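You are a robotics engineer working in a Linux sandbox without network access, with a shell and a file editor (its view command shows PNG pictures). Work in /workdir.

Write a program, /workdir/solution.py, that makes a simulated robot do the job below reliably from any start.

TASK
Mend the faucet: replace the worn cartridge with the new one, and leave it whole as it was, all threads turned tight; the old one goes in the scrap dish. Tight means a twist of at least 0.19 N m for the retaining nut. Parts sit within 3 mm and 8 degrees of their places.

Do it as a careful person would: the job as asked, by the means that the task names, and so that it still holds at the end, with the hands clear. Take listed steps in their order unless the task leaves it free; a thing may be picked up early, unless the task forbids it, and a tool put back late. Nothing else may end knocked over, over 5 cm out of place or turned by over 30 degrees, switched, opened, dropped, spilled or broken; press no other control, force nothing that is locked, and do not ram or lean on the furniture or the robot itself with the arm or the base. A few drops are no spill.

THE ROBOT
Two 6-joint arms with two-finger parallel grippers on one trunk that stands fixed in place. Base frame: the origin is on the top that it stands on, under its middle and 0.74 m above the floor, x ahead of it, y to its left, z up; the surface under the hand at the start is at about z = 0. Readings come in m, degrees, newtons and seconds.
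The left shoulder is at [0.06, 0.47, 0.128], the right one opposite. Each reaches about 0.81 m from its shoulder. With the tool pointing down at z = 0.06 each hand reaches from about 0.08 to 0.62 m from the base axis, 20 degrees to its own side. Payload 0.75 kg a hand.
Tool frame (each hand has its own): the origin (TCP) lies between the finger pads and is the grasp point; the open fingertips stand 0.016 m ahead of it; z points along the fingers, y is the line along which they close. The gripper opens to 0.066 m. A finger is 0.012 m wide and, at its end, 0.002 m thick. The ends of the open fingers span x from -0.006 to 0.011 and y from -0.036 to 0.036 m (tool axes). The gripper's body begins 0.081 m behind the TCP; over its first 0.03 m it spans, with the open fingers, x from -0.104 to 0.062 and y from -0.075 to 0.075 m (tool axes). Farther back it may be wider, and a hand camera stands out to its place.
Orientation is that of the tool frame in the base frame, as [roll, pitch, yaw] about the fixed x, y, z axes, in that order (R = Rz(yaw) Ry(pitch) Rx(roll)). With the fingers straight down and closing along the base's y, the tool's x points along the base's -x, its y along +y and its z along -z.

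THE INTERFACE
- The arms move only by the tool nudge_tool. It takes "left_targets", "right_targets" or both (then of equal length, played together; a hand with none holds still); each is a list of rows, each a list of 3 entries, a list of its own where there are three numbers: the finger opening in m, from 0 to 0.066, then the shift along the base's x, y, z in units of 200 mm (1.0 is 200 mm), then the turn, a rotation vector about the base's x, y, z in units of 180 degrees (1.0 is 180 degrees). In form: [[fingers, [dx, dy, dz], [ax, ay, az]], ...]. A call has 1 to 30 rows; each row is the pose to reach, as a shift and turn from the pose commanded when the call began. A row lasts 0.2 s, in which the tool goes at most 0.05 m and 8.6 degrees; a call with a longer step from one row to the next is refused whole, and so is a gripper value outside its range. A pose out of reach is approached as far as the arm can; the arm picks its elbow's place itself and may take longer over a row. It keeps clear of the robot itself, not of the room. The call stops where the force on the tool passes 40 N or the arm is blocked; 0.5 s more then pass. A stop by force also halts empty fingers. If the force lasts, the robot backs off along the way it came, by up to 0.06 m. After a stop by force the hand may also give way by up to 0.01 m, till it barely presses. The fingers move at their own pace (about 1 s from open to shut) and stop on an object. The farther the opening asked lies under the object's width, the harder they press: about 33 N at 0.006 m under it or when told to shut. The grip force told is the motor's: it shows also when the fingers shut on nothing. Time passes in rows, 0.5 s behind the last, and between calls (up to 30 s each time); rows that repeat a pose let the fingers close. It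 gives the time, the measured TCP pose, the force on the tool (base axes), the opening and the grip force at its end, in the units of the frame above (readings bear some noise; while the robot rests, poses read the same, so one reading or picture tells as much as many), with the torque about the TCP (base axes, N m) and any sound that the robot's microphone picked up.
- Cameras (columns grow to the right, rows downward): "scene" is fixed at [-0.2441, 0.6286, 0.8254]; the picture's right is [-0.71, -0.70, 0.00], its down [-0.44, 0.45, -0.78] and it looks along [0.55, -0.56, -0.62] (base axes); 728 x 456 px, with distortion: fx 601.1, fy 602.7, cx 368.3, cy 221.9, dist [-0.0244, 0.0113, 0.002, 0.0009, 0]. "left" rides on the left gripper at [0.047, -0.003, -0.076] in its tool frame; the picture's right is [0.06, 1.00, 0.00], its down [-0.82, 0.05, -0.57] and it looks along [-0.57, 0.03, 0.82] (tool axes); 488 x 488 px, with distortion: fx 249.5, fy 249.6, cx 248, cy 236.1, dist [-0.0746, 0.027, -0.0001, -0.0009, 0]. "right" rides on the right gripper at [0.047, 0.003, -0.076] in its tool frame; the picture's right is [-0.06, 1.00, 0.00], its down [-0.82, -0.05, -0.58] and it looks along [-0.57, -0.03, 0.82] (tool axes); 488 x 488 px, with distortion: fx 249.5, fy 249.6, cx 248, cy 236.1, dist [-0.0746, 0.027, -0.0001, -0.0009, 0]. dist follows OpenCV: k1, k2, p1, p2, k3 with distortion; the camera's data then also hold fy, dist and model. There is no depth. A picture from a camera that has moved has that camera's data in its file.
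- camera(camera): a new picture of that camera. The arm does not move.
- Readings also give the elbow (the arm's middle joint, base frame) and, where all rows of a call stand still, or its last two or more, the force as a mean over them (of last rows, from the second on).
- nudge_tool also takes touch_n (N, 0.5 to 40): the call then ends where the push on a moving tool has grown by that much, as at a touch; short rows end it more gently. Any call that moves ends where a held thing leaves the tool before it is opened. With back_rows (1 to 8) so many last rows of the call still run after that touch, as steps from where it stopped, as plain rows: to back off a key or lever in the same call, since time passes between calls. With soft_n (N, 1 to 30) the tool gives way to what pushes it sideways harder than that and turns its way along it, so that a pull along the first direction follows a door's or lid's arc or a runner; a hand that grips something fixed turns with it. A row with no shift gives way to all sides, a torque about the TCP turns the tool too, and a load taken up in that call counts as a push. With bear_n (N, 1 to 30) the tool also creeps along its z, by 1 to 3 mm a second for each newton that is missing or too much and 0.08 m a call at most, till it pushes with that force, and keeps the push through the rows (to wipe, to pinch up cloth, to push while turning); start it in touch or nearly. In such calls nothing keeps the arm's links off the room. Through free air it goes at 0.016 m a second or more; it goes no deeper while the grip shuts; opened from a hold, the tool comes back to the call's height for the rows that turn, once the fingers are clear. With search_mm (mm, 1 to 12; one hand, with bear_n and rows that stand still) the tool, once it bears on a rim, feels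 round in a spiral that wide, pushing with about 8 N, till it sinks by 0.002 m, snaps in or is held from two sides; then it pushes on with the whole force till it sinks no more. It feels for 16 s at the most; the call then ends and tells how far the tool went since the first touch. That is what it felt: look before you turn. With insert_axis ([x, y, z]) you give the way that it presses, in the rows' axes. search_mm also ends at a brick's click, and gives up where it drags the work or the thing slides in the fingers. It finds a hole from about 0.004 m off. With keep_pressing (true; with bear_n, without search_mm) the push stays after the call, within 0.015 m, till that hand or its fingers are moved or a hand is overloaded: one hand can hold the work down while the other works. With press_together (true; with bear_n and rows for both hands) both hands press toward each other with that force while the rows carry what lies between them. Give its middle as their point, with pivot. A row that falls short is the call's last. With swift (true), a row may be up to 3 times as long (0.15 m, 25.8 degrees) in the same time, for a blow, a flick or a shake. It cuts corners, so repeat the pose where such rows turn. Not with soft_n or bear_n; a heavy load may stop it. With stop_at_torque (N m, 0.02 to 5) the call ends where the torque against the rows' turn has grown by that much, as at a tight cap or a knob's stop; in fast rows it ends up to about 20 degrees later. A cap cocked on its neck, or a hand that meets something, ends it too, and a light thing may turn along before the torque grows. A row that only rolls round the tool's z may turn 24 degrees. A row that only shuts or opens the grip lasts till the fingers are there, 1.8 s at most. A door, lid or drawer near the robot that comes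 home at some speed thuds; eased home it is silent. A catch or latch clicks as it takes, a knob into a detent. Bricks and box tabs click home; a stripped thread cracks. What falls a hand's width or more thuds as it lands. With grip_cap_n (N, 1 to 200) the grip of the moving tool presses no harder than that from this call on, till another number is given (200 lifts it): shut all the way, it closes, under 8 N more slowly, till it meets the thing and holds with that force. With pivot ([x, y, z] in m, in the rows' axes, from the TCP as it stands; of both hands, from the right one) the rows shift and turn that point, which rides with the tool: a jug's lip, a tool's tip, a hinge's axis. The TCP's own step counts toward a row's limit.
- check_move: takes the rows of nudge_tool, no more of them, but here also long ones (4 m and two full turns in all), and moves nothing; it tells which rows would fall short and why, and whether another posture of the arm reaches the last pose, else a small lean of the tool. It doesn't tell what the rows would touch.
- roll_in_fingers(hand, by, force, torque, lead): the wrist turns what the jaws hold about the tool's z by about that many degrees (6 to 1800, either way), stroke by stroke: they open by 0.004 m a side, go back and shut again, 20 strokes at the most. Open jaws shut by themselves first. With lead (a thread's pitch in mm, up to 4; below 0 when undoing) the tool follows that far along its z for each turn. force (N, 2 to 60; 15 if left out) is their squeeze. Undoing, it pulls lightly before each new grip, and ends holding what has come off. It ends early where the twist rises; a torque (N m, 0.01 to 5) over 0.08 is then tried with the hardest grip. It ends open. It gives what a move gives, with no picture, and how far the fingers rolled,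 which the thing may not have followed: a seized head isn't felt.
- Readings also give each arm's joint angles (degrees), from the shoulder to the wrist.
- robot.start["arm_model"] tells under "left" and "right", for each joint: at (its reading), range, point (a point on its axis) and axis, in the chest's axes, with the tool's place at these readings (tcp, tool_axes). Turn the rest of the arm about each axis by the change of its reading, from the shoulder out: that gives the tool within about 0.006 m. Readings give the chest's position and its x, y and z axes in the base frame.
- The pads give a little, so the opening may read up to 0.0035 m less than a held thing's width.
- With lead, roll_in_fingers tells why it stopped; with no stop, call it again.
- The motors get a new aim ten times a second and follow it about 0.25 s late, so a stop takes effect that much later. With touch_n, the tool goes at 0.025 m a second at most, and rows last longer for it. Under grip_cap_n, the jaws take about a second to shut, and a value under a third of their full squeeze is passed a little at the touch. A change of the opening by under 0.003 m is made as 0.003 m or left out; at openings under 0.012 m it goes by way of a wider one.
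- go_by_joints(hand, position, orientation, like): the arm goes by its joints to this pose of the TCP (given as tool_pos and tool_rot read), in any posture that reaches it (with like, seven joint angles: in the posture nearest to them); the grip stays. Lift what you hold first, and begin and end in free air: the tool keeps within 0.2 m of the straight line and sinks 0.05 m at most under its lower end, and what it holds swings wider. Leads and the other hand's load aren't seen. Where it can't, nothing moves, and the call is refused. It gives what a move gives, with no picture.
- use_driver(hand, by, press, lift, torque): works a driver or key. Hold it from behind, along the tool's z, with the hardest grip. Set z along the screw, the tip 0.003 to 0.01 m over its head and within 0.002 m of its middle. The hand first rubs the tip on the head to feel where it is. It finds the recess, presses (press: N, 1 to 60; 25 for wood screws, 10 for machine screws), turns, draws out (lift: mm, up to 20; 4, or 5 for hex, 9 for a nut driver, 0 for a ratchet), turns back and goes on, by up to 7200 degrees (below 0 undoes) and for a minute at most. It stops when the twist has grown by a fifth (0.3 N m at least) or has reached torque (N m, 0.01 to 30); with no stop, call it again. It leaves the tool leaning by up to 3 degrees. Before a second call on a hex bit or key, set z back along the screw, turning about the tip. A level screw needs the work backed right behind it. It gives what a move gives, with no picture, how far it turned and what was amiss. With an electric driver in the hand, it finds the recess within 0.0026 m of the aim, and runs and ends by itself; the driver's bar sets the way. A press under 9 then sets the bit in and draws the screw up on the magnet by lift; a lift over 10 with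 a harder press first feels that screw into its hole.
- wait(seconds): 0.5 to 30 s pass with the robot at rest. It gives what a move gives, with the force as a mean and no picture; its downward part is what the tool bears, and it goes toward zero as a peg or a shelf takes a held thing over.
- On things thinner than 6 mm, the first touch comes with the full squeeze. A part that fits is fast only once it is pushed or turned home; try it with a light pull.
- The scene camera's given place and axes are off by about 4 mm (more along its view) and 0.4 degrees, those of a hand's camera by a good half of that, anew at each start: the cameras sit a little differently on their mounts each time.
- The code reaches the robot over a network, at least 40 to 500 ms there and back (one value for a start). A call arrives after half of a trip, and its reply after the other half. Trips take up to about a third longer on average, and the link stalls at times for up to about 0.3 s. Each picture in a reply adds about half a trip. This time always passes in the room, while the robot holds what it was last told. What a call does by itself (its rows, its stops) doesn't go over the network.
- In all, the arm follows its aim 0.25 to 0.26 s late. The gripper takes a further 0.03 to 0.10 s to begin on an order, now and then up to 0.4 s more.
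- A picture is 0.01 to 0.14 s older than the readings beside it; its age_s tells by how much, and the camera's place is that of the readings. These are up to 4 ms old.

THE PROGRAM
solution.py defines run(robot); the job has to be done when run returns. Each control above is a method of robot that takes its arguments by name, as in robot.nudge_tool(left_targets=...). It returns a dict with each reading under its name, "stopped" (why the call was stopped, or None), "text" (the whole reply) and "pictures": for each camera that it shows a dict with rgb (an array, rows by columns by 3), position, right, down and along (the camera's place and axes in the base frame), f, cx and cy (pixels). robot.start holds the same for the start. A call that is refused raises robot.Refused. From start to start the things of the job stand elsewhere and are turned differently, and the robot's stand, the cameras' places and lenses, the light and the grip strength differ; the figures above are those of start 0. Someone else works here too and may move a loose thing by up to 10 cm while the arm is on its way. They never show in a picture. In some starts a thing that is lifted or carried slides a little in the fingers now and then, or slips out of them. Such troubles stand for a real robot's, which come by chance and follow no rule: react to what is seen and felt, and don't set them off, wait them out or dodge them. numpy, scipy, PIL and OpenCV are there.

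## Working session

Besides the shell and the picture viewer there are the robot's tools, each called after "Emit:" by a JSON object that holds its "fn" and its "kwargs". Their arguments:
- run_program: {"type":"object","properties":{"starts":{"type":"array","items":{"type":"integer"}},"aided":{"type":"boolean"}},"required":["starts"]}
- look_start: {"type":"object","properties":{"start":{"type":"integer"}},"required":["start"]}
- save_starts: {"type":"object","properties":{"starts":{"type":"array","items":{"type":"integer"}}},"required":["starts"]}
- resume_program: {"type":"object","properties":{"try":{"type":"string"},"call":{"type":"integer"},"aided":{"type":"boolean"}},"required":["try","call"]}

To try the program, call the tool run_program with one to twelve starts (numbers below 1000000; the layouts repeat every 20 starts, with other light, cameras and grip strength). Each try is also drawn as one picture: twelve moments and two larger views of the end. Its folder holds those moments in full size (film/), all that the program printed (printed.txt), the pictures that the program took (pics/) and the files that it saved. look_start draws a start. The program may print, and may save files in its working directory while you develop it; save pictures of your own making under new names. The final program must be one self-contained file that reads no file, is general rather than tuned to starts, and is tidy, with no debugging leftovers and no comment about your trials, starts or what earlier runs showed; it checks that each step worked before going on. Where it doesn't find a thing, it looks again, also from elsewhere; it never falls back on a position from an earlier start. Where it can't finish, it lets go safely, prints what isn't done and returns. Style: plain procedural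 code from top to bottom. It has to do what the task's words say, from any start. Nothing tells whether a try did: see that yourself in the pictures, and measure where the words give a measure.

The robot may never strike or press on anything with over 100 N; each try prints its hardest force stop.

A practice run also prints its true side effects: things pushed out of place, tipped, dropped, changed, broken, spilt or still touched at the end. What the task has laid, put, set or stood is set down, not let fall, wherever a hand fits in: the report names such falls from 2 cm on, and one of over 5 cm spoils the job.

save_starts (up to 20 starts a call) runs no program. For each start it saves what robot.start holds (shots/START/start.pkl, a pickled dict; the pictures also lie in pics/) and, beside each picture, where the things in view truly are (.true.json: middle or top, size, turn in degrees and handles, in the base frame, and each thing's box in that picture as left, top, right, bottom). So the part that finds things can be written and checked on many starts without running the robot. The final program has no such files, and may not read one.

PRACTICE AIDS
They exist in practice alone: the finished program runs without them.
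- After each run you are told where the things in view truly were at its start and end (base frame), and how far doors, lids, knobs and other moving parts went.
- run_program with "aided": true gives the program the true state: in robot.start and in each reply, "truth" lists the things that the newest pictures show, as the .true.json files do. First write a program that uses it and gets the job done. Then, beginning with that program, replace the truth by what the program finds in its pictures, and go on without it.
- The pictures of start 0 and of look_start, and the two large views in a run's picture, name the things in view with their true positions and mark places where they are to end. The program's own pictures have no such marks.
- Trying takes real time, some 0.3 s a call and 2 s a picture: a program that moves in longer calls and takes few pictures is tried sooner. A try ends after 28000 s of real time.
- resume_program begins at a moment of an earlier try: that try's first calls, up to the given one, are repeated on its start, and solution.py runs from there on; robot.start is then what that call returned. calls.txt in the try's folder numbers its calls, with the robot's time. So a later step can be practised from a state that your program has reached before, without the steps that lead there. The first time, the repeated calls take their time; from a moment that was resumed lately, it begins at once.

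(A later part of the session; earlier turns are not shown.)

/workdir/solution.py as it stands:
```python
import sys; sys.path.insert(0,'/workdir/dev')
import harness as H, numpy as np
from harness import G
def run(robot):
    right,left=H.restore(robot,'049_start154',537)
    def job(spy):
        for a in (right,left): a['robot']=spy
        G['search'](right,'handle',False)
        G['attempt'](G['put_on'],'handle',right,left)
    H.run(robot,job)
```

```bash
cd /workdir; cat dev/src/35_seeing.py dev/src/40_handling.py
```

```text
# ---------------------------------------------------------------- keeping track of the things

HOME = (0.30, -0.42, 0.28, 0, 0)
SURVEY = [(0.28, -0.38, 0.27, -30, -10), (0.26, -0.27, 0.27, 20, 0), (0.30, -0.18, 0.27, 0, 0),
          (0.27, -0.06, 0.26, 10, 10), (0.18, -0.06, 0.26, 60, -10), (0.19, -0.14, 0.26, 90, 10),
          (0.30, -0.10, 0.26, 140, -10), (0.34, -0.27, 0.25, 100, -15), (0.30, -0.31, 0.16, 50, 0),
          (0.26, -0.33, 0.15, -10, -5)]

# How each thing is searched for: the grid's step, the turns from its last yaw, and the score that counts as seen.
SEARCH = {"faucet": (0.008, np.arange(-180, 180, 6), 0.35), "dish": (0.008, np.arange(-90, 90, 10), 0.4),
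          "card": (0.01, np.arange(-30, 31, 3), 0.25), "cartridge": (0.003, np.arange(-75, 90, 30), 0.42),
          "ring": (0.004, np.zeros(1), 0.5), "nut": (0.004, np.zeros(1), 0.5), "shroud": (0.004, np.zeros(1), 0.5),
          "handle": (0.004, np.arange(-180, 180, 8), 0.45)}
CLEAR = 0.55         # the score at which a lost part counts as found


def swing(arm, pose):
    """Goes by the joints to a pose, high over everything."""
    play(arm, sweep(arm, joints(arm), solve(arm, pose)))


def survey(arm):
    """Looks over the arm's half of the table and calibrates the arm on what it sees."""
    views = []
    for place in SURVEY:
        swing(arm, own_side(arm, *place))
        views.append(look(arm))
    if calibrate(arm, views)[0] < 100:
        raise RuntimeError("the %s camera sees too little to calibrate its arm" % arm["hand"])
    for name in FIXED:
        arm["things"][name] = np.eye(3), UP * arm["table"]
    return views


def spot(arm, views, name, near, half, yaw=-90):
    """The likeliest pose and score of an upright thing around a place."""
    step, turns, _ = SEARCH[name]
    model = np.vstack([EDGES[name][::2], faucet_top(arm)[1][::6]]) if name == "faucet" else EDGES[name][::2]
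    return scan(views, model, grid([near[0], near[1], arm["table"]], half, step), step, yaw + turns)


def spot_loose(arm, views, name, near, half):
    """The likeliest pose and score of a part that may stand, lean or lie anywhere around a place, or hang on the faucet."""
    step, turns, _ = SEARCH[name]
    places, found = grid([near[0], near[1], arm["table"]], half, step), [((np.eye(3), near), 0.0)]
    places[:, 2] += ground(arm, places)
    places = places[distance(arm, places + UP * 0.01, arm["things"].keys() - {name}) > 0.004]
    may_lean = (distance(arm, places + UP * 0.01, ("dish", "faucet")) < 0.035) | (name == "handle")
    on_faucet = [grid(seat(arm, name)[1] + UP * height, 0.016, step) for height in np.arange(-step, 0.04, step)]
    for tilt in [tilt for part, tilt in TILTED if part == name]:
        feet = places[may_lean | (tilt != LEANING)] + UP * foot_height(name, tilt)
        feet = np.vstack([feet] + on_faucet * int(tilt < 90 and off_axis(arm, near) < 1.5 * half))
        for place in arm["shunned"] * (tilt != 0):
            feet = feet[np.linalg.norm((feet - place)[:, :2], axis=1) > 0.02]
        if len(feet):
            model, yaws = edges_of(name, turn([0, np.radians(tilt), 0]))[::2], np.arange(0, 360, 10) if tilt % 180 else turns
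            pose, score = scan(views, model, feet, step, yaws, tilt, tilt == LEANING)
            if tilt != LEANING or 14 < tilt_of(pose[0]) < 50:
                found.append((pose, score * (0.85 if tilt == LEANING else 1)))
    return max(found, key=lambda pair: pair[1])


def sight(arm, name, views, spread):
    """Corrects a thing's pose from close views, its height too if there are several; tells whether it is there."""
    pose = arm["things"][name]
    own = model = edges_of(name, pose[0])
    twist, enough = np.radians(np.ptp(SEARCH[name][1][:2])) / 2 * spread / 0.004, SEARCH[name][2]
    if name == "faucet":
        pose = fit(views, model, pose, [spread, spread, 0, 0, 0, 5 * spread])[0][0], pose[1]
        (own, model), twist = faucet_top(arm), 0
    elif not upright(pose):
        twist, enough, spread = 20 * spread, 0.35, spread + 0.002
    pose, _ = fit(views, model, pose, [spread, spread, spread * (len(views) > 1), 0, 0, twist])
    there = agreement(views, own, pose[0], pose[1][None], 0.7)[0] >= enough
    if there:
        arm["things"][name] = pose
    elif not upright(pose):
        arm["shunned"].append(pose[1])
    return there


def look_from(arm, viewpoints):
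    """A view from each viewpoint, which is a list of poses: from the first of them that the hand can get to."""
    views = [look(arm)]
    for poses in viewpoints:
        pose = next((pose for pose in poses if room(arm, pose) > MARGIN and route(arm, pose)), None)
        if pose:
            travel(arm, pose)
            views.append(look(arm))
    return views[1:] or views


def best_views(views, place):
    """The three views that show a place nearest to their middle, over the fingers."""
    return sorted(views, key=lambda view: np.linalg.norm(project(view, place) - view["lens"][:2, 2] * [1, 0.75]))[:3]


def note_part(arm, name, pose):
    """Notes where a part has been found: on its seat, or loose."""
    if upright(pose) and off_axis(arm, pose[1]) < 0.004 and abs(pose[1][2] - seat(arm, name)[1][2]) < 0.01:
        arm["stack"][name] = seat(arm, name)[1][2] - arm["things"]["faucet"][1][2]
        arm["things"].pop(name, None)
    else:
        arm["stack"].pop(name, None)
        arm["things"][name] = pose


def search(arm, name, wide, least=0.0):
    """Looks for a thing that isn't at its place: from several sides around it, or over the arm's half of the table.

    Tells the score of its likeliest pose, and notes that pose if the score is no less than least.
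    """
    (rot, place), middle = pose_of(arm, name), np.array([0.3, 0.4 * arm["points"][0][1], 0.0])
    if wide:
        views = look_from(arm, [[own_side(arm, *viewpoint)] for viewpoint in SURVEY[:8]])
    else:
        views = look_from(arm, [[within_reach(arm, (down(yaw), (place + share * (middle - place)) * [1, 1, 0] + yawed(yaw) @ [-0.05, 0, 0.28]))
                                 for share in np.arange(0, 1.1, 0.2)] for yaw in bearing(arm, place) + np.array([70, -10, -100])])
    if name not in SEATS:
        arm["things"][name], score = spot(arm, views, name, *((middle, 0.4) if wide else (place, 0.16)), yaw_of(rot))
        return score
    if off_axis(arm, place) < 0.08:
        faucet = arm["things"]["faucet"]
        arm["things"]["faucet"] = spot(arm, views, "faucet", faucet[1], 0.04, yaw_of(faucet[0]))[0]
    if wide:
        tiles = [tile for tile in grid(middle, 0.32, 0.16) if tile[0] < 0.6]
        pose, score = max((spot_loose(arm, best_views(views, tile), name, tile, 0.08) for tile in tiles), key=lambda pair: pair[1])
    else:
        pose, score = spot_loose(arm, views, name, place, 0.2)
    if score < CLEAR and not wide:
        return search(arm, name, wide=True)
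    if score >= least:
        note_part(arm, name, pose)
    return score


def visit(arm, name, viewpoint):
    """Goes to the pose that viewpoint() gives and finds the thing from there, searching where it has moved."""
    for searches in range(3):
        if searches:
            search(arm, name, wide=searches > 1)
        travel(arm, viewpoint())
        view = look(arm)
        if sight(arm, name, [view], 0.004):
            return view
    raise RuntimeError("the %s isn't found" % name)


# ---------------------------------------------------------------- taking and putting

# How far over its seat a part is lined up, and how far over it the part may stop and still count as on it.
ENTRY = {"cartridge": 0.028, "ring": 0.024, "nut": 0.03, "shroud": 0.035, "handle": 0.025}
SEATED = {"cartridge": 0.008, "ring": 0.008, "nut": 0.003, "shroud": 0.004, "handle": 0.008}


def grip_room(arm, name, pose, grip):
    """The room for a grip on a part at this pose and, if the grip is a straight one, on the faucet too."""
    hand, faucet = chain(pose, grip["pose"]), ["faucet", name, *arm["stack"]]
    skip = faucet if pose[1][2] > arm["table"] + 0.09 else [name]
    if hand[0][2, 2] > -0.4 or clearance(arm, [hand], skip, opening=grip["opening"])[0] < TIGHT:
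        return -1.0
    here = room(arm, hand, skip, ground(arm, pose[1]), grip["opening"])
    return min(here, room(arm, chain(seat(arm, name), grip["pose"]), faucet)) if grip["straight"] else here


def room_to_go_on(arm, name, pose):
    """The room for a straight grip on an upright part, or for a grip that brings a fallen one a quarter turn nearer to upright."""
    tilt = 90 * round(tilt_of(pose[0]) / 90)
    options = [grip for grip in SLANTED[name] if grip["lean"] in (tilt - 35, 55 - tilt)] if tilt else STRAIGHT[name]
    return max(grip_room(arm, name, pose, grip) for grip in options)


def choose_grip(arm, name, options):
    """The handiest grip that has room; among slanted ones of one lean, that is where the wrist bends least."""
    pose = pose_of(arm, name)
    easy = pose[0].T @ down(bearing(arm, pose[1]), 15)
    if not options[0]["straight"]:
        options = sorted(options, key=lambda grip: (list(LEANS).index(grip["lean"]), np.linalg.norm(grip["pose"][0] - easy)))
    return roomiest(options, lambda grip: (grip_room(arm, name, pose, grip) - TIGHT) / 4 ** abs(LEANS[grip["lean"]] / 90) + TIGHT,
                    MARGIN, "to take the " + name)


def over(arm, name, pose):
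    """The pose, raised till the fingers and what they hold are well above a thing."""
    hangs = np.linalg.norm(arm["in hand"][1]) if arm["held"] else 0.016
    return within_reach(arm, raised(pose, max(top_of(arm, name) + hangs + MARGIN + 0.002 - pose[1][2], 0.03)))


def straddle(arm, name, options):
    """Brings the open fingers down around a part."""
    def around():
        return chain(pose_of(arm, name), arm["grip"]["pose"])

    def viewpoint():
        arm["grip"] = choose_grip(arm, name, options)
        arm["opening"] = arm["grip"]["opening"]
        return over(arm, thing, around())

    thing = "faucet" if name in arm["stack"] else name
    view = visit(arm, thing, viewpoint)
    move(arm, over(arm, thing, around()))
    move(arm, around(), step=0.008)
    if not sight(arm, thing, [view, look(arm)], 0.001):
        raise RuntimeError("the %s isn't between the fingers" % name)
    settle(arm, around())


def shut_on(arm, name):
    arm["width"] = fingers(arm, 0)
    if abs(arm["width"] - arm["grip"]["width"]) > 0.004:
        raise RuntimeError("the fingers don't shut on the " + name)


def note_grip(arm, name):
    """Notes how a part that is still in its place sits in the shut fingers."""
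    (rot, pos), pose = tool(arm), pose_of(arm, name)
    if name == "cartridge" and arm["grip"]["straight"]:
        pose = yawed((yaw_of(rot) - yaw_of(pose[0]) + 90) % 180 - 90) @ pose[0], pose[1]
    seen, score = fit([look(arm)], edges_of(name, pose[0]), pose, [0.001, 0.001, 0.001 * (name in arm["stack"]), 0, 0, 0.03 * (name == "handle")])
    arm["held"], arm["in hand"] = name, chain(undo((rot, pos)), seen if score > 0.3 else pose)
    arm["stack"].pop(name, None)
    arm["things"].pop(name, None)


def check_grip(arm, view):
    """Measures anew how the held part sits in the fingers, in which it may have slid or swung round the pads."""
    hand, name, found = tool(arm), arm["held"], []
    rot, pos = chain(hand, arm["in hand"])
    pads = (hand[1] + PADS * hand[0][:, 2] - pos) @ rot
    for swing in np.radians(np.arange(-60, 61, 15)):
        swung = turn(hand[0][:, 1] * swing) @ rot
        spread = [0.002, 0.001, 0.004, 0, 0.1 * bool(swing), 0.02 * (name == "handle")]
        pose, score = fit([view], shifted(edges_of(name, swung), *-pads), (swung, pos + rot @ pads), spread, hand[0])
        found.append((chain(pose, (np.eye(3), -pads)), score - 0.35 * bool(swing)))
    pose, score = max(found, key=lambda pair: pair[1])
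    if score > 0.3:
        arm["in hand"] = chain(undo(hand), pose)


def let_go(arm, opening):
    """Takes the push off the hand, then opens it."""
    arm["held"] = None
    play(arm, [joints(arm)], free=False)
    fingers(arm, opening)


def lift_clear(arm, name=None):
    """Rises slowly and straight till the hand and its load are above a thing, or above the faucet if they are on it."""
    place = tool(arm)[1]
    on_faucet = off_axis(arm, place) < 0.04 and place[2] > arm["table"] + 0.11
    move(arm, over(arm, name or ("faucet" if on_faucet else "table"), tool(arm)), step=0.006)


def pick(arm, name, kind=STRAIGHT):
    """Takes a part from where it is and lifts it."""
    straddle(arm, name, kind[name])
    if name == "nut" and name in arm["stack"]:
        unscrew(arm)
    shut_on(arm, name)
    note_grip(arm, name)
    lift_clear(arm)


def lower(arm, pose, press):
    """Lowers the held part toward a pose till the arm trails by press; tells how far above the pose that is."""
    goal = chain(pose, undo(arm["in hand"]))
    height = tool(arm)[1][2] - goal[1][2]
    for aim in np.linspace(height, -press - 0.001, int(height / 0.008) + 3)[1:]:
        move(arm, raised(goal, aim), step=0.003, free=False)
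        height = tool(arm)[1][2] - goal[1][2]
        if height - aim > press:
            break
    return height


def set_down(arm, pose, on="table"):
    """Puts the held part down at a pose and withdraws the hand."""
    name, goal = arm["held"], chain(pose, undo(arm["in hand"]))
    travel(arm, over(arm, on, goal))
    move(arm, raised(goal, 0.01), step=0.008, free=False)
    lower(arm, pose, 0.003)
    arm["things"][name] = pose[0], np.r_[chain(tool(arm), arm["in hand"])[1][:2], pose[1][2]]
    let_go(arm, arm["grip"]["opening"])
    lift_clear(arm, name)


def stands(arm, places, turns):
    """Poses for the held part at these places, as upright as the grip allows, with the tool turned so far from the arm's direction."""
    hand, tilt = arm["in hand"][0].T, LEANS[arm["grip"]["lean"]]
    rot = yawed(np.degrees(np.arctan2(hand[0, 1], hand[1, 1])))
    x, _, z = turn([0, np.radians(tilt), 0]) @ rot @ hand[:, 2]
    lean = np.degrees(np.arctan2(x, -z))
    tilt += lean - np.clip(lean, -40, 60)
    rot = turn([0, np.radians(tilt), 0]) @ rot
    return [(yawed(bearing(arm, place) + by) @ rot, place + UP * foot_height(arm["held"], tilt)) for place in places for by in turns]


def free_places(arm):
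    """Places on the table, but not in the dish, the nearest to the hand first."""
    places = grid([0.3, 0, arm["table"]], 0.44, 0.02)
    places = places[(abs(places[:, 0] - 0.3) < 0.21) & (ground(arm, places) == 0)]
    return places[np.argsort(np.linalg.norm(places - tool(arm)[1], axis=1))]


def standing_room(arm, pose):
    return room(arm, chain(pose, undo(arm["in hand"])), floor=0, opening=OPEN)


def park(arm):
    """Stands the held part on a free place of the table, on the arm's own side and well within its reach."""
    check_grip(arm, look(arm))
    shoulder = arm["points"][0]
    places = [place for place in free_places(arm) if place[1] / shoulder[1] > 0.32 and np.linalg.norm(place - shoulder) < 0.47]
    set_down(arm, roomiest(stands(arm, places, (0, 60, -60, 120, -120)), lambda pose: standing_room(arm, pose), 0.03, "for the " + arm["held"]))


def peek(arm):
    """A pose from which the camera sees the faucet's top past the held part."""
    rot, pos = chain(seat(arm, arm["held"]), undo(arm["in hand"]))
    return over(arm, "faucet", (rot, pos - 0.04 * rot[:, 0]))


def mount(arm):
    """Lowers the held part onto its seat on the faucet and keeps hold of it."""
    name = arm["held"]
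    check_grip(arm, visit(arm, "faucet", lambda: peek(arm)))
    goal = chain(seat(arm, name), undo(arm["in hand"]))
    if tilt_of(goal[0]) < 170:
        raise RuntimeError("the %s has swung in the fingers" % name)
    move(arm, over(arm, "faucet", goal))
    move(arm, raised(goal, ENTRY[name]), step=0.006)
    settle(arm, raised(goal, ENTRY[name]), 0.0005)
    if lower(arm, seat(arm, name), 0.005) > SEATED[name]:
        raise RuntimeError("the %s doesn't go onto its seat" % name)
```

```bash
cd /workdir; cat dev/src/45_nut.py dev/src/50_job.py
```

```text
# ---------------------------------------------------------------- the nut and the handle

PITCH = 0.0015
STROKE = np.radians([-35, 155])    # the wrist's roll at the ends of a stroke; growing, it tightens


def roll(arm, angle, **options):
    """Rolls the wrist alone to an angle."""
    start = joints(arm)
    count = int(abs(angle - start[5]) / np.radians(7.3)) + 1
    return play(arm, np.linspace(start, np.r_[start[:5], angle], count + 1)[1:], free=False, **options)


def stroke_nut(arm, angle, **options):
    """Turns the gripped nut and notes its new height; the circle that the TCP runs shows where its axis truly is."""
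    (rot0, pos0), start, faucet = tool(arm), joints(arm)[5], arm["things"]["faucet"]
    whole = roll(arm, angle, **options)
    (rot1, pos1), turned = tool(arm), joints(arm)[5] - start
    arm["stack"]["nut"] = np.clip(arm["stack"]["nut"] - PITCH * turned / (2 * np.pi), SEATS["nut"], SEATS["nut"] + THREAD)
    if abs(reading(arm, "width") - arm["width"]) > 0.002:
        raise RuntimeError("the fingers slide on the nut")
    if abs(turned) > 2:
        off = np.linalg.solve((rot0 - rot1)[:2, :2], (pos1 - pos0)[:2])
        arm["things"]["faucet"] = faucet[0], np.r_[pos1[:2] + rot1[:2, :2] @ off, faucet[1][2]]
    return whole


def regrip_nut(arm, angle):
    """Rolls the open fingers to an angle and shuts them on the nut."""
    let_go(arm, OPEN)
    rolled = np.r_[joints(arm)[:5], angle]
    goal = down(yaw_of(forward(arm, rolled)[0]) + 180), seat(arm, "nut")[1] + UP * arm["grip"]["pose"][1][2]
    play(arm, sweep(arm, joints(arm), inverse(arm, goal, rolled)))
    settle(arm, goal)
    shut_on(arm, "nut")


def unscrew(arm):
    """Turns the nut back, stroke by stroke, till it is off its thread and follows a light pull."""
    blocked = False
    for _ in range(12):
        if blocked or arm["stack"]["nut"] > SEATS["nut"] + THREAD - 0.0002:
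            shut_on(arm, "nut")
            start = tool(arm)
            move(arm, raised(start, 0.011), step=0.003, free=False)
            rise = tool(arm)[1][2] - start[1][2]
            if rise > 0.005:
                arm["stack"]["nut"] += rise
                return
            move(arm, start, step=0.003, free=False)
        regrip_nut(arm, STROKE[1])
        blocked = not stroke_nut(arm, STROKE[0], **dict(stop_at_torque=0.3) if arm["stack"]["nut"] > SEATS["nut"] else {})
    raise RuntimeError("the nut doesn't come off")


def wring(arm, idle):
    """Turns the nut on in small steps till it resists hard or the pads slide; tells the twist that it has taken."""
    start, twist = tool(arm)[1], 0.0
    for _ in range(8):
        stroke_nut(arm, joints(arm)[5] + np.radians(4), push=5, hold=1)
        twist = max(twist, reading(arm, "moment")[2] - idle)
        if twist > 0.4 or np.linalg.norm((tool(arm)[1] - start)[:2]) > 0.0025:
            break
    return twist


def tighten(arm):
    """Screws the nut down from the start of its thread till the twist is well over the one asked for."""
    idle = [0.15]    # the wrist's own friction, which is read while the nut runs freely
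    for _ in range(12):
        regrip_nut(arm, STROKE[0])
        if stroke_nut(arm, STROKE[1], push=5, stop_at_torque=0.2):
            idle.append(reading(arm, "moment")[2])
        elif joints(arm)[5] < STROKE[1] - 0.4 and wring(arm, np.median(idle)) > 0.25:
            if arm["stack"]["nut"] > SEATS["nut"] + PITCH:
                raise RuntimeError("the nut jams before it is down")
            arm["stack"]["nut"] = SEATS["nut"]
            return
    raise RuntimeError("the nut doesn't get tight")


def snap_on(arm):
    """Pushes the held handle down, harder and harder, till it is heard to snap onto the stem."""
    q = joints(arm)
    for force in range(10, 27, 4):
        play(arm, [q] * 3, free=False, push=force, hold=2)
        if "snap" in str(arm["reply"].get("heard")):
            return
    raise RuntimeError("the handle doesn't snap on")


# ---------------------------------------------------------------- getting a part to the right hand

def go_home(arm):
    travel(arm, own_side(arm, *HOME))


def scrapped(arm, name):
    """Tells whether a part is the worn cartridge and is in the dish."""
    rot, pos = pose_of(arm, name)
    return name == "cartridge" and "spare" in arm["things"] and pos[2] < 0.05 and in_dish(arm, pos + 0.03 * rot[:, 2])


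def ready(arm, name):
    """Tells whether a part is on the faucet or in the dish, or stands where a straight grip can take it."""
    pose = pose_of(arm, name)
    return name in arm["stack"] or scrapped(arm, name) or upright(pose) and room_to_go_on(arm, name, pose) > 0.003


def tell(left, right):
    """Passes on to the left arm what the right one knows."""
    left["stack"] = dict(right["stack"])
    left["things"] = {name: left["things"][name] if name in FIXED else chain(left["from right"], pose) for name, pose in right["things"].items()}


def take_turns(arm, name, right, left):
    """An arm passes on what it knows of a part and goes out of the way; gives the other arm."""
    if arm is left:
        note_part(right, name, chain(undo(left["from right"]), pose_of(left, name)))
    else:
        tell(left, right)
    go_home(arm)
    return right if arm is left else left


def choose_arm(name, right, left):
    """The nearer of the arms that can take a part."""
    tell(left, right)
    return roomiest([right, left] if right["things"][name][1][1] < 0 else [left, right],
                    lambda arm: max(grip_room(arm, name, arm["things"][name], grip) for grip in SLANTED[name]), 0.005, "to take the " + name)


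def next_place(arm, right, turns):
    """A pose for the held part on the table, from which the right hand can go on with it."""
    def gap(pose):
        theirs = chain(undo(arm["from right"]), pose)
        if stretch(right, down(0), theirs[1] + UP * 0.08) > REACH - 0.02 or standing_room(arm, pose) < 0.003:
            return -1.0
        return min(standing_room(arm, pose), room_to_go_on(dict(right, held=None), arm["held"], theirs))

    return roomiest(stands(arm, free_places(arm), turns), gap, 0.03, "to put the %s down" % arm["held"])


def turn_over(arm, right, turns):
    """Stands a handle that lay on its head on its lever's tip and draws the hub down, so that it swings between the pads."""
    lean, lever = arm["grip"]["lean"], 0.075
    grip = grips(0.012, 0.055, 0.028, [180 * (lean > 0)], [lean - LEANS[lean]])[0]
    swung = {"grip": grip, "in hand": undo(grip["pose"]), "width": 0.025}
    pose = next_place({**arm, **swung}, right, turns)
    rot, pos = chain(pose, grip["pose"])
    arc = [(rot, pos + pose[0] @ [lever * (np.cos(a) - 1), 0, lever * np.sin(a) - 0.015]) for a in np.radians(np.linspace(75, 10, 6))]
    travel(arm, raised(arc[0], 0.04))
    arm.update(swung)
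    for point in arc:
        move(arm, point, step=0.004, free=False)
    return pose


def fetch(arm, name, right):
    """A hand takes a part and puts it down, more upright if it has fallen, where the right hand can go on with it."""
    fallen = not upright(arm["things"][name])
    pick(arm, name, SLANTED)
    turns = (0, 25, -25, 60, -60) + (120, -120, 180) * fallen
    on_its_head = name == "handle" and abs(LEANS[arm["grip"]["lean"]]) == 90
    set_down(arm, turn_over(arm, right, turns) if on_its_head else next_place(arm, right, turns))
    if fallen and upright(arm["things"][name]):
        arm["things"][name] = spot_loose(arm, [look(arm)], name, arm["things"][name][1], 0.012)[0]


def free_hand(arm):
    """Puts down what the fingers still hold, or else opens them and rises; tells whether it put something down."""
    width, place = reading(arm, "width"), tool(arm)[1]
    if arm["held"] and width > 0.003 and not (width < arm["width"] - 0.003 and off_axis(arm, place) < 0.03):
        arm["width"] = width
        if place[2] < 0.24:
            lift_clear(arm)
        park(arm)
        return True
    if arm["held"]:
        arm["things"][arm["held"]] = np.eye(3), np.r_[place[:2], arm["table"]]
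    let_go(arm, OPEN)
    move(arm, raised(tool(arm), max(0.25 - place[2], 0.0)), step=0.008)
    return False


def attempt(step, name, right, left):
    """Runs a step of the right hand with a part, which is fetched first where it lies awkwardly or out of reach.

    After a mishap the hand is freed, the part is searched for, if need be by the other hand too, and the step begins anew.
    """
    arm, mishaps, lost = right, 0, False
    for _ in range(12):
        try:
            if lost and not free_hand(arm):
                score = search(arm, name, wide=mishaps % 3 == 0)
                if score < CLEAR or mishaps == 4:
                    arm = take_turns(arm, name, right, left)
                    search(arm, name, wide=True, least=min(score, CLEAR))
            lost = False
            if arm is left:
                arm = take_turns(left, name, right, left)
            if ready(right, name):
                return step(right, name)
            if choose_arm(name, right, left) is left:
                arm = take_turns(right, name, right, left)
            fetch(arm, name, right)
        except (RuntimeError, right["robot"].Refused) as trouble:
            print("Mishap: %s." % trouble)
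            mishaps, lost = mishaps + 1, True
            if mishaps == 7:
                break
    raise RuntimeError("the tries with the %s keep failing" % name)


# ---------------------------------------------------------------- the job

def look_around(right, left):
    """Each hand looks over its side; the faucet, which both of them see, ties their frames together."""
    swing(left, own_side(left, *HOME))
    right["stack"], views = dict(SEATS), survey(right)
    for name, near in [("faucet", (0.22, -0.07)), ("dish", (0.3, -0.33)), ("card", (0.5, -0.03))]:
        right["things"][name] = spot(right, views, name, near, 0.16)[0]
    right["things"]["wall behind the card"] = np.eye(3), right["things"]["card"][1]
    swing(right, own_side(right, *HOME))
    views, faucet = survey(left), right["things"]["faucet"]
    places = grid(np.r_[faucet[1][:2], left["table"]], 0.048, 0.008)
    seen = scan(views, EDGES["faucet"], places, 0.008, yaw_of(faucet[0]) + np.arange(-6, 7, 3))[0]
    left["from right"], right["from right"] = chain(seen, undo(faucet)), (np.eye(3), np.zeros(3))
    right["things"]["spare"] = chain(undo(left["from right"]), spot(left, views, "cartridge", (0.28, 0.25), 0.18)[0])
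    swing(left, own_side(left, *HOME))


def take_off(arm, name):
    """Takes a part off the faucet and stands it aside."""
    pick(arm, name)
    park(arm)
    if not sight(arm, name, [look(arm)], 0.003):
        raise RuntimeError("the %s doesn't stand where it was put" % name)


def scrap(arm, name):
    """Takes the worn cartridge and stands it in the dish; the new one then goes by its name."""
    def stand():
        rot, pos = arm["things"]["dish"]
        places = pos + np.array(sorted(grid(UP * DISH, 0.015, 0.015), key=np.linalg.norm)) @ rot.T
        return roomiest(stands(arm, places, (0, 45, -45, 90, -90)), lambda pose: standing_room(arm, pose), MARGIN, "over the dish")

    if not scrapped(arm, name):
        pick(arm, name)
        visit(arm, "dish", lambda: raised(chain(stand(), undo(arm["in hand"])), 0.12))
        set_down(arm, stand(), "dish")
        view = look(arm)
        if not (sight(arm, name, [view], 0.003) and sight(arm, "dish", [view], 0.004) and scrapped(arm, name)):
            raise RuntimeError("the worn cartridge doesn't stand in the dish")
    arm["things"].update(scrap=arm["things"][name], cartridge=arm["things"].pop("spare"))


def put_on(arm, name):
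    """Puts a part on the faucet, makes it fast and checks that it shows there."""
    pick(arm, name)
    mount(arm)
    if name == "handle":
        snap_on(arm)
    arm["stack"][name] = SEATS[name] + THREAD * (name == "nut")
    if name == "nut":
        tighten(arm)
    let_go(arm, arm["grip"]["opening"])
    lift_clear(arm)
    if not sight(arm, "faucet", [look(arm)], 0.003):
        raise RuntimeError("the %s doesn't show on the faucet" % name)


def run(robot):
    right, left = make_arm(robot, "right"), make_arm(robot, "left")
    to_do = ([("take the %s off" % name, take_off, name) for name in ("handle", "shroud", "nut", "ring")]
             + [("put the worn cartridge in the dish", scrap, "cartridge")]
             + [("put the %s on" % name, put_on, name) for name in SEATS])
    try:
        look_around(right, left)
        while to_do:
            attempt(*to_do[0][1:], right, left)
            to_do.pop(0)
        print("The faucet is mended.")
    except Exception as trouble:
        print("Stopped, because %s. Not done: %s." % (trouble, ", ".join(step[0] for step in to_do)))
    for arm in (left, right):
        try:
            free_hand(arm)
            go_home(arm)
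        except Exception as trouble:
            print("The %s hand stays where it is, because %s." % (arm["hand"], trouble))
```

```bash
cd /workdir; cp -r dev/src dev/src_v7; cat dev/src/*.py > solution.py; python -m pyflakes solution.py 2>&1 | head; python -c "import ast;ast.parse(open('solution.py').read())"; wc solution.py
```

```text
python3.13: No module named pyflakes
 1321  8402 63954 solution.py
```

Emit:
{"fn": "run_program", "kwargs": {"starts": [160,161,162,163,164,165], "aided": false}}

```text
start 160: the program ran to its end; ended at 707 s after 431 calls; force stops 0; side effects: none; picture: runs/052_start160/film.png
truly, at the start (base frame, m): faucet body middle [0.183, -0.034, 0.065], turned -61.0 degrees; new cartridge middle [0.241, 0.24, 0.042], turned -70.0 degrees; chrome shroud middle [0.207, -0.078, 0.143], turned -61.0 degrees; faucet handle middle [0.193, -0.053, 0.189], turned -61.0 degrees; worn cartridge middle [0.207, -0.078, 0.147], turned -61.0 degrees; scrap dish top [0.297, -0.31, 0.004], turned -110.0 degrees; scrap dish middle [0.297, -0.31, 0.014], turned -110.0 degrees; faucet leaflet middle [0.505, -0.005, 0.133], turned -93.0 degrees
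truly, at the end (base frame, m): faucet body middle [0.183, -0.034, 0.065], turned -61.0 degrees; new cartridge middle [0.207, -0.078, 0.147], turned -60.0 degrees; chrome shroud middle [0.207, -0.078, 0.143], turned -61.0 degrees; retaining nut middle [0.207, -0.078, 0.14], turned -2.0 degrees; faucet handle middle [0.193, -0.053, 0.189], turned -61.0 degrees; worn cartridge middle [0.3, -0.312, 0.046], turned -147.0 degrees; scrap dish top [0.297, -0.31, 0.004], turned -110.0 degrees; scrap dish middle [0.297, -0.31, 0.014], turned -110.0 degrees
The faucet is mended.

start 161: the program ran to its end; ended at 725 s after 424 calls; force stops 0; side effects: none; picture: runs/052_start161/film.png
truly, at the start (base frame, m): faucet body middle [0.2, -0.093, 0.065], turned -45.0 degrees; chrome shroud middle [0.236, -0.128, 0.143], turned -45.0 degrees; faucet handle middle [0.215, -0.108, 0.189], turned -45.0 degrees; worn cartridge middle [0.236, -0.128, 0.147], turned -45.0 degrees; scrap dish top [0.262, -0.327, 0.004], turned -77.0 degrees; scrap dish middle [0.262, -0.327, 0.014], turned -77.0 degrees
truly, at the end (base frame, m): faucet body middle [0.2, -0.093, 0.065], turned -45.0 degrees; new cartridge middle [0.236, -0.128, 0.147], turned -46.0 degrees; chrome shroud middle [0.236, -0.128, 0.143], turned -44.0 degrees; retaining nut middle [0.236, -0.128, 0.14], turned 13.0 degrees; faucet handle middle [0.215, -0.108, 0.189], turned -44.0 degrees; worn cartridge middle [0.262, -0.328, 0.046], turned -144.0 degrees; scrap dish top [0.263, -0.327, 0.004], turned -77.0 degrees; scrap dish middle [0.263, -0.327, 0.014], turned -77.0 degrees
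The faucet is mended.

start 162: the program ran to its end; ended at 758 s after 430 calls; force stops 0; side effects: none; picture: runs/052_start162/film.png
truly, at the start (base frame, m): faucet body middle [0.144, -0.015, 0.065], turned -83.0 degrees; new cartridge middle [0.242, 0.255, 0.042], turned -89.0 degrees; chrome shroud middle [0.15, -0.064, 0.143], turned -83.0 degrees; faucet handle middle [0.147, -0.036, 0.189], turned -83.0 degrees; scrap dish top [0.259, -0.313, 0.004], turned -73.0 degrees; scrap dish middle [0.259, -0.313, 0.014], turned -73.0 degrees
truly, at the end (base frame, m): faucet body middle [0.144, -0.015, 0.065], turned -83.0 degrees; new cartridge middle [0.15, -0.064, 0.147], turned -83.0 degrees; chrome shroud middle [0.15, -0.065, 0.143], turned -82.0 degrees; faucet handle middle [0.146, -0.036, 0.189], turned -83.0 degrees; worn cartridge middle [0.26, -0.315, 0.046], turned -141.0 degrees; scrap dish top [0.259, -0.313, 0.004], turned -73.0 degrees; scrap dish middle [0.259, -0.313, 0.014], turned -73.0 degrees
The faucet is mended.

start 163: the program ran to its end; ended at 820 s after 440 calls; force stops 0; side effects: none; picture: runs/052_start163/film.png
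truly, at the start (base frame, m): faucet body middle [0.236, 0.026, 0.065], turned -69.0 degrees; new cartridge middle [0.349, 0.214, 0.042], turned -100.0 degrees; chrome shroud middle [0.253, -0.021, 0.143], turned -69.0 degrees; faucet handle middle [0.243, 0.006, 0.189], turned -69.0 degrees; worn cartridge middle [0.253, -0.021, 0.147], turned -69.0 degrees; scrap dish top [0.358, -0.317, 0.004], turned -75.0 degrees; scrap dish middle [0.358, -0.317, 0.014], turned -75.0 degrees; faucet leaflet middle [0.6, -0.022, 0.133], turned -91.0 degrees
truly, at the end (base frame, m): faucet body middle [0.236, 0.026, 0.065], turned -69.0 degrees; new cartridge middle [0.253, -0.021, 0.147], turned -70.0 degrees; chrome shroud middle [0.253, -0.02, 0.143], turned -70.0 degrees; faucet handle middle [0.244, 0.006, 0.189], turned -70.0 degrees; worn cartridge middle [0.36, -0.318, 0.046], turned -153.0 degrees; scrap dish top [0.358, -0.317, 0.004], turned -75.0 degrees; scrap dish middle [0.358, -0.317, 0.014], turned -75.0 degrees
The faucet is mended.

start 164: the program ran to its end; ended at 1656 s after 786 calls; force stops 0; side effects: none; picture: runs/052_start164/film.png
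truly, at the start (base frame, m): faucet body middle [0.224, 0.029, 0.065], turned -162.0 degrees; new cartridge middle [0.253, 0.204, 0.042], turned -69.0 degrees; chrome shroud middle [0.177, 0.014, 0.143], turned -162.0 degrees; faucet handle middle [0.204, 0.022, 0.189], turned -162.0 degrees; worn cartridge middle [0.177, 0.014, 0.147], turned -162.0 degrees; scrap dish top [0.282, -0.329, 0.004], turned -91.0 degrees; scrap dish middle [0.282, -0.329, 0.014], turned -91.0 degrees; faucet leaflet middle [0.515, -0.004, 0.133], turned -88.0 degrees
truly, at the end (base frame, m): faucet body middle [0.224, 0.028, 0.065], turned -162.0 degrees; new cartridge middle [0.176, 0.013, 0.147], turned -162.0 degrees; chrome shroud middle [0.177, 0.012, 0.143], turned -164.0 degrees; retaining nut middle [0.177, 0.013, 0.14], turned -84.0 degrees; faucet handle middle [0.177, -0.131, 0.012], turned -144.0 degrees; worn cartridge middle [0.283, -0.33, 0.046], turned -146.0 degrees; scrap dish top [0.282, -0.329, 0.004], turned -91.0 degrees; scrap dish middle [0.282, -0.329, 0.014], turned -91.0 degrees
Mishap: the nut slipped in the fingers.
Mishap: the handle slipped in the fingers.
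Mishap: there is no room to take the handle.
Mishap: there is no room to take the handle.
Mishap: there is no room to take the handle.
Mishap: there is no room to take the handle.
Mishap: there is no room to take the handle.
Mishap: there is no room to take the handle.
Stopped, because the tries with the handle keep failing. Not done: put the handle on.

start 165: the program ran to its end; ended at 809 s after 456 calls; force stops 0; side effects: none; picture: runs/052_start165/film.png
truly, at the start (base frame, m): faucet body middle [0.2, -0.072, 0.065], turned -69.0 degrees; new cartridge middle [0.281, 0.153, 0.042], turned -69.0 degrees; chrome shroud middle [0.219, -0.118, 0.143], turned -69.0 degrees; faucet handle middle [0.208, -0.091, 0.189], turned -69.0 degrees; worn cartridge middle [0.219, -0.118, 0.147], turned -69.0 degrees; scrap dish top [0.259, -0.388, 0.004], turned -70.0 degrees; scrap dish middle [0.259, -0.388, 0.014], turned -70.0 degrees; faucet leaflet middle [0.49, -0.059, 0.133], turned -95.0 degrees
truly, at the end (base frame, m): faucet body middle [0.2, -0.072, 0.065], turned -69.0 degrees; new cartridge middle [0.219, -0.119, 0.147], turned -69.0 degrees; pressure ring middle [0.219, -0.119, 0.149], turned -65.0 degrees; chrome shroud middle [0.219, -0.118, 0.143], turned -70.0 degrees; faucet handle middle [0.208, -0.092, 0.189], turned -69.0 degrees; worn cartridge middle [0.262, -0.388, 0.046], turned -158.0 degrees; scrap dish top [0.259, -0.388, 0.004], turned -70.0 degrees; scrap dish middle [0.259, -0.388, 0.014], turned -70.0 degrees
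Mishap: the nut doesn't go onto its seat.
The faucet is mended.
```

View /workdir/runs/052_start164/film.png

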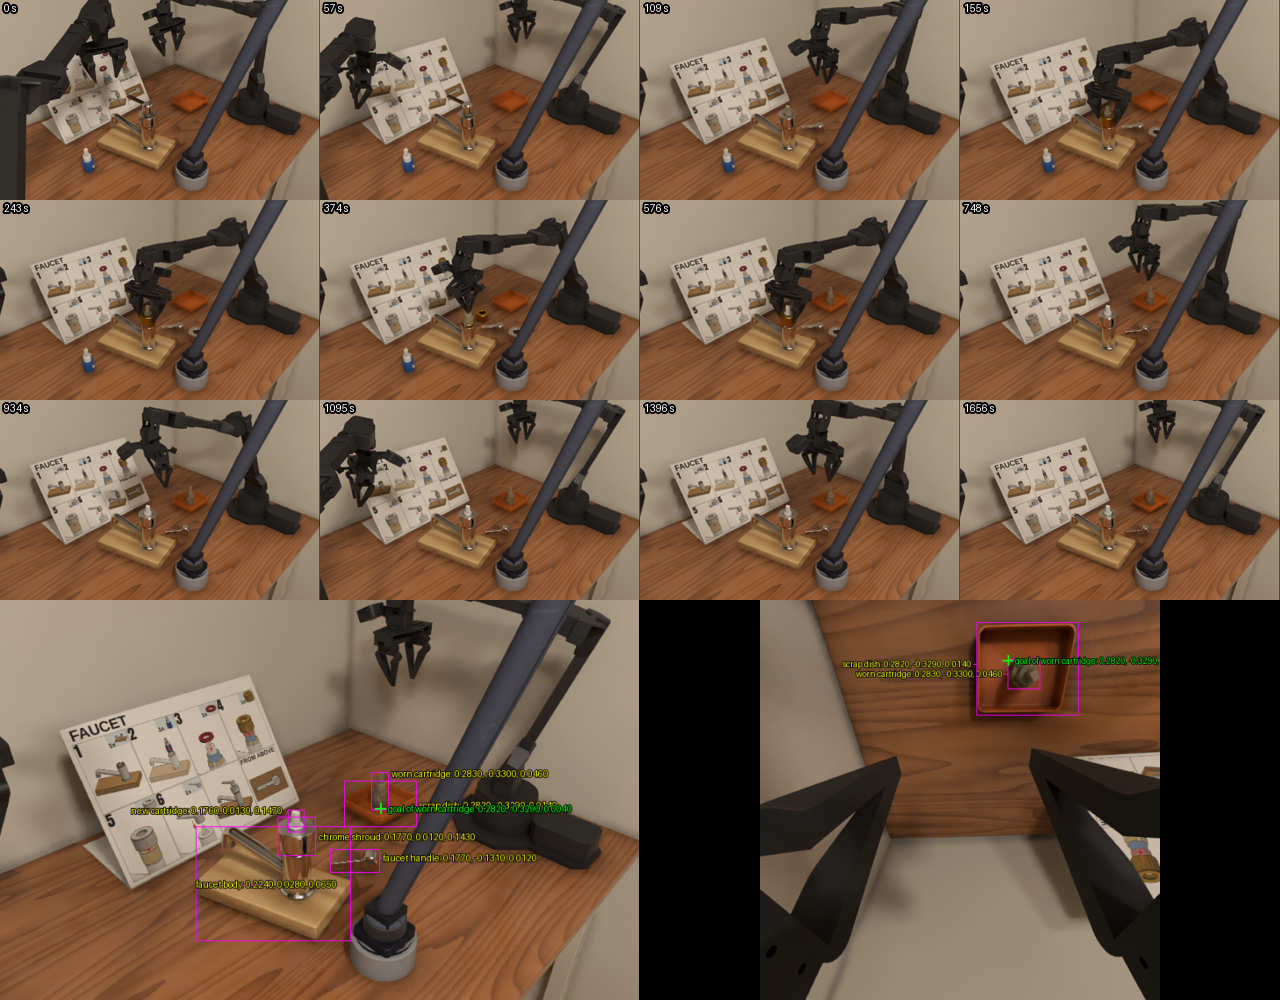

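```bash
cd /workdir/runs/052_start164; ls; ls pics | wc -l; sed -n 380,470p calls.txt | cut -c1-200
```

```text
calls.txt
film
film.png
pics
printed.txt
solution.py
438
380 665.4 s nudge_tool
381 667.1 s nudge_tool
382 673.4 s nudge_tool
383 674.5 s nudge_tool
384 675.5 s nudge_tool
385 676.6 s nudge_tool
386 677.6 s nudge_tool
387 678.7 s nudge_tool
388 679.8 s nudge_tool
389 680.8 s nudge_tool
390 681.9 s nudge_tool
391 682.8 s nudge_tool
392 684.3 s nudge_tool
393 687.8 s nudge_tool
394 687.9 s camera
395 690.5 s nudge_tool
396 692.8 s nudge_tool
397 692.9 s camera
398 693.9 s nudge_tool
399 695.8 s nudge_tool
400 696.0 s camera
401 697.6 s nudge_tool
402 697.7 s camera
403 699.8 s nudge_tool
404 702.6 s nudge_tool
405 705.0 s nudge_tool
406 705.2 s camera
407 706.6 s nudge_tool
408 709.1 s nudge_tool
409 710.1 s nudge_tool
410 711.2 s nudge_tool
411 712.2 s nudge_tool
412 713.5 s nudge_tool
413 714.8 s nudge_tool
414 715.9 s nudge_tool
415 716.9 s nudge_tool
416 718.2 s nudge_tool
417 719.4 s nudge_tool
418 720.2 s nudge_tool
419 721.8 s nudge_tool
420 725.0 s nudge_tool
421 725.2 s camera
422 727.7 s nudge_tool
423 730.0 s nudge_tool
424 730.1 s camera
425 731.1 s nudge_tool
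426 733.2 s nudge_tool
427 733.3 s camera
428 734.6 s nudge_tool
429 735.6 s nudge_tool
430 737.3 s nudge_tool
431 737.5 s camera
432 739.6 s nudge_tool
433 741.6 s nudge_tool
434 742.5 s nudge_tool
435 744.5 s nudge_tool
436 748.2 s nudge_tool
437 748.3 s camera
438 749.5 s nudge_tool
439 752.2 s nudge_tool
440 752.4 s camera
441 755.6 s nudge_tool
442 755.7 s camera
443 759.3 s nudge_tool
444 759.5 s camera
445 775.8 s camera
446 779.0 s nudge_tool
447 779.9 s nudge_tool
448 780.0 s camera
449 782.4 s nudge_tool
450 782.6 s camera
451 784.2 s nudge_tool
452 784.3 s camera
453 786.3 s nudge_tool
454 787.2 s nudge_tool
455 787.3 s camera
456 789.7 s nudge_tool
457 789.9 s camera
458 791.9 s nudge_tool
459 792.0 s camera
460 794.6 s nudge_tool
461 794.8 s camera
462 797.0 s nudge_tool
463 797.8 s nudge_tool
464 798.0 s camera
465 829.1 s nudge_tool
466 833.0 s nudge_tool
467 833.1 s camera
468 835.1 s nudge_tool
469 835.9 s nudge_tool
470 836.1 s camera
```

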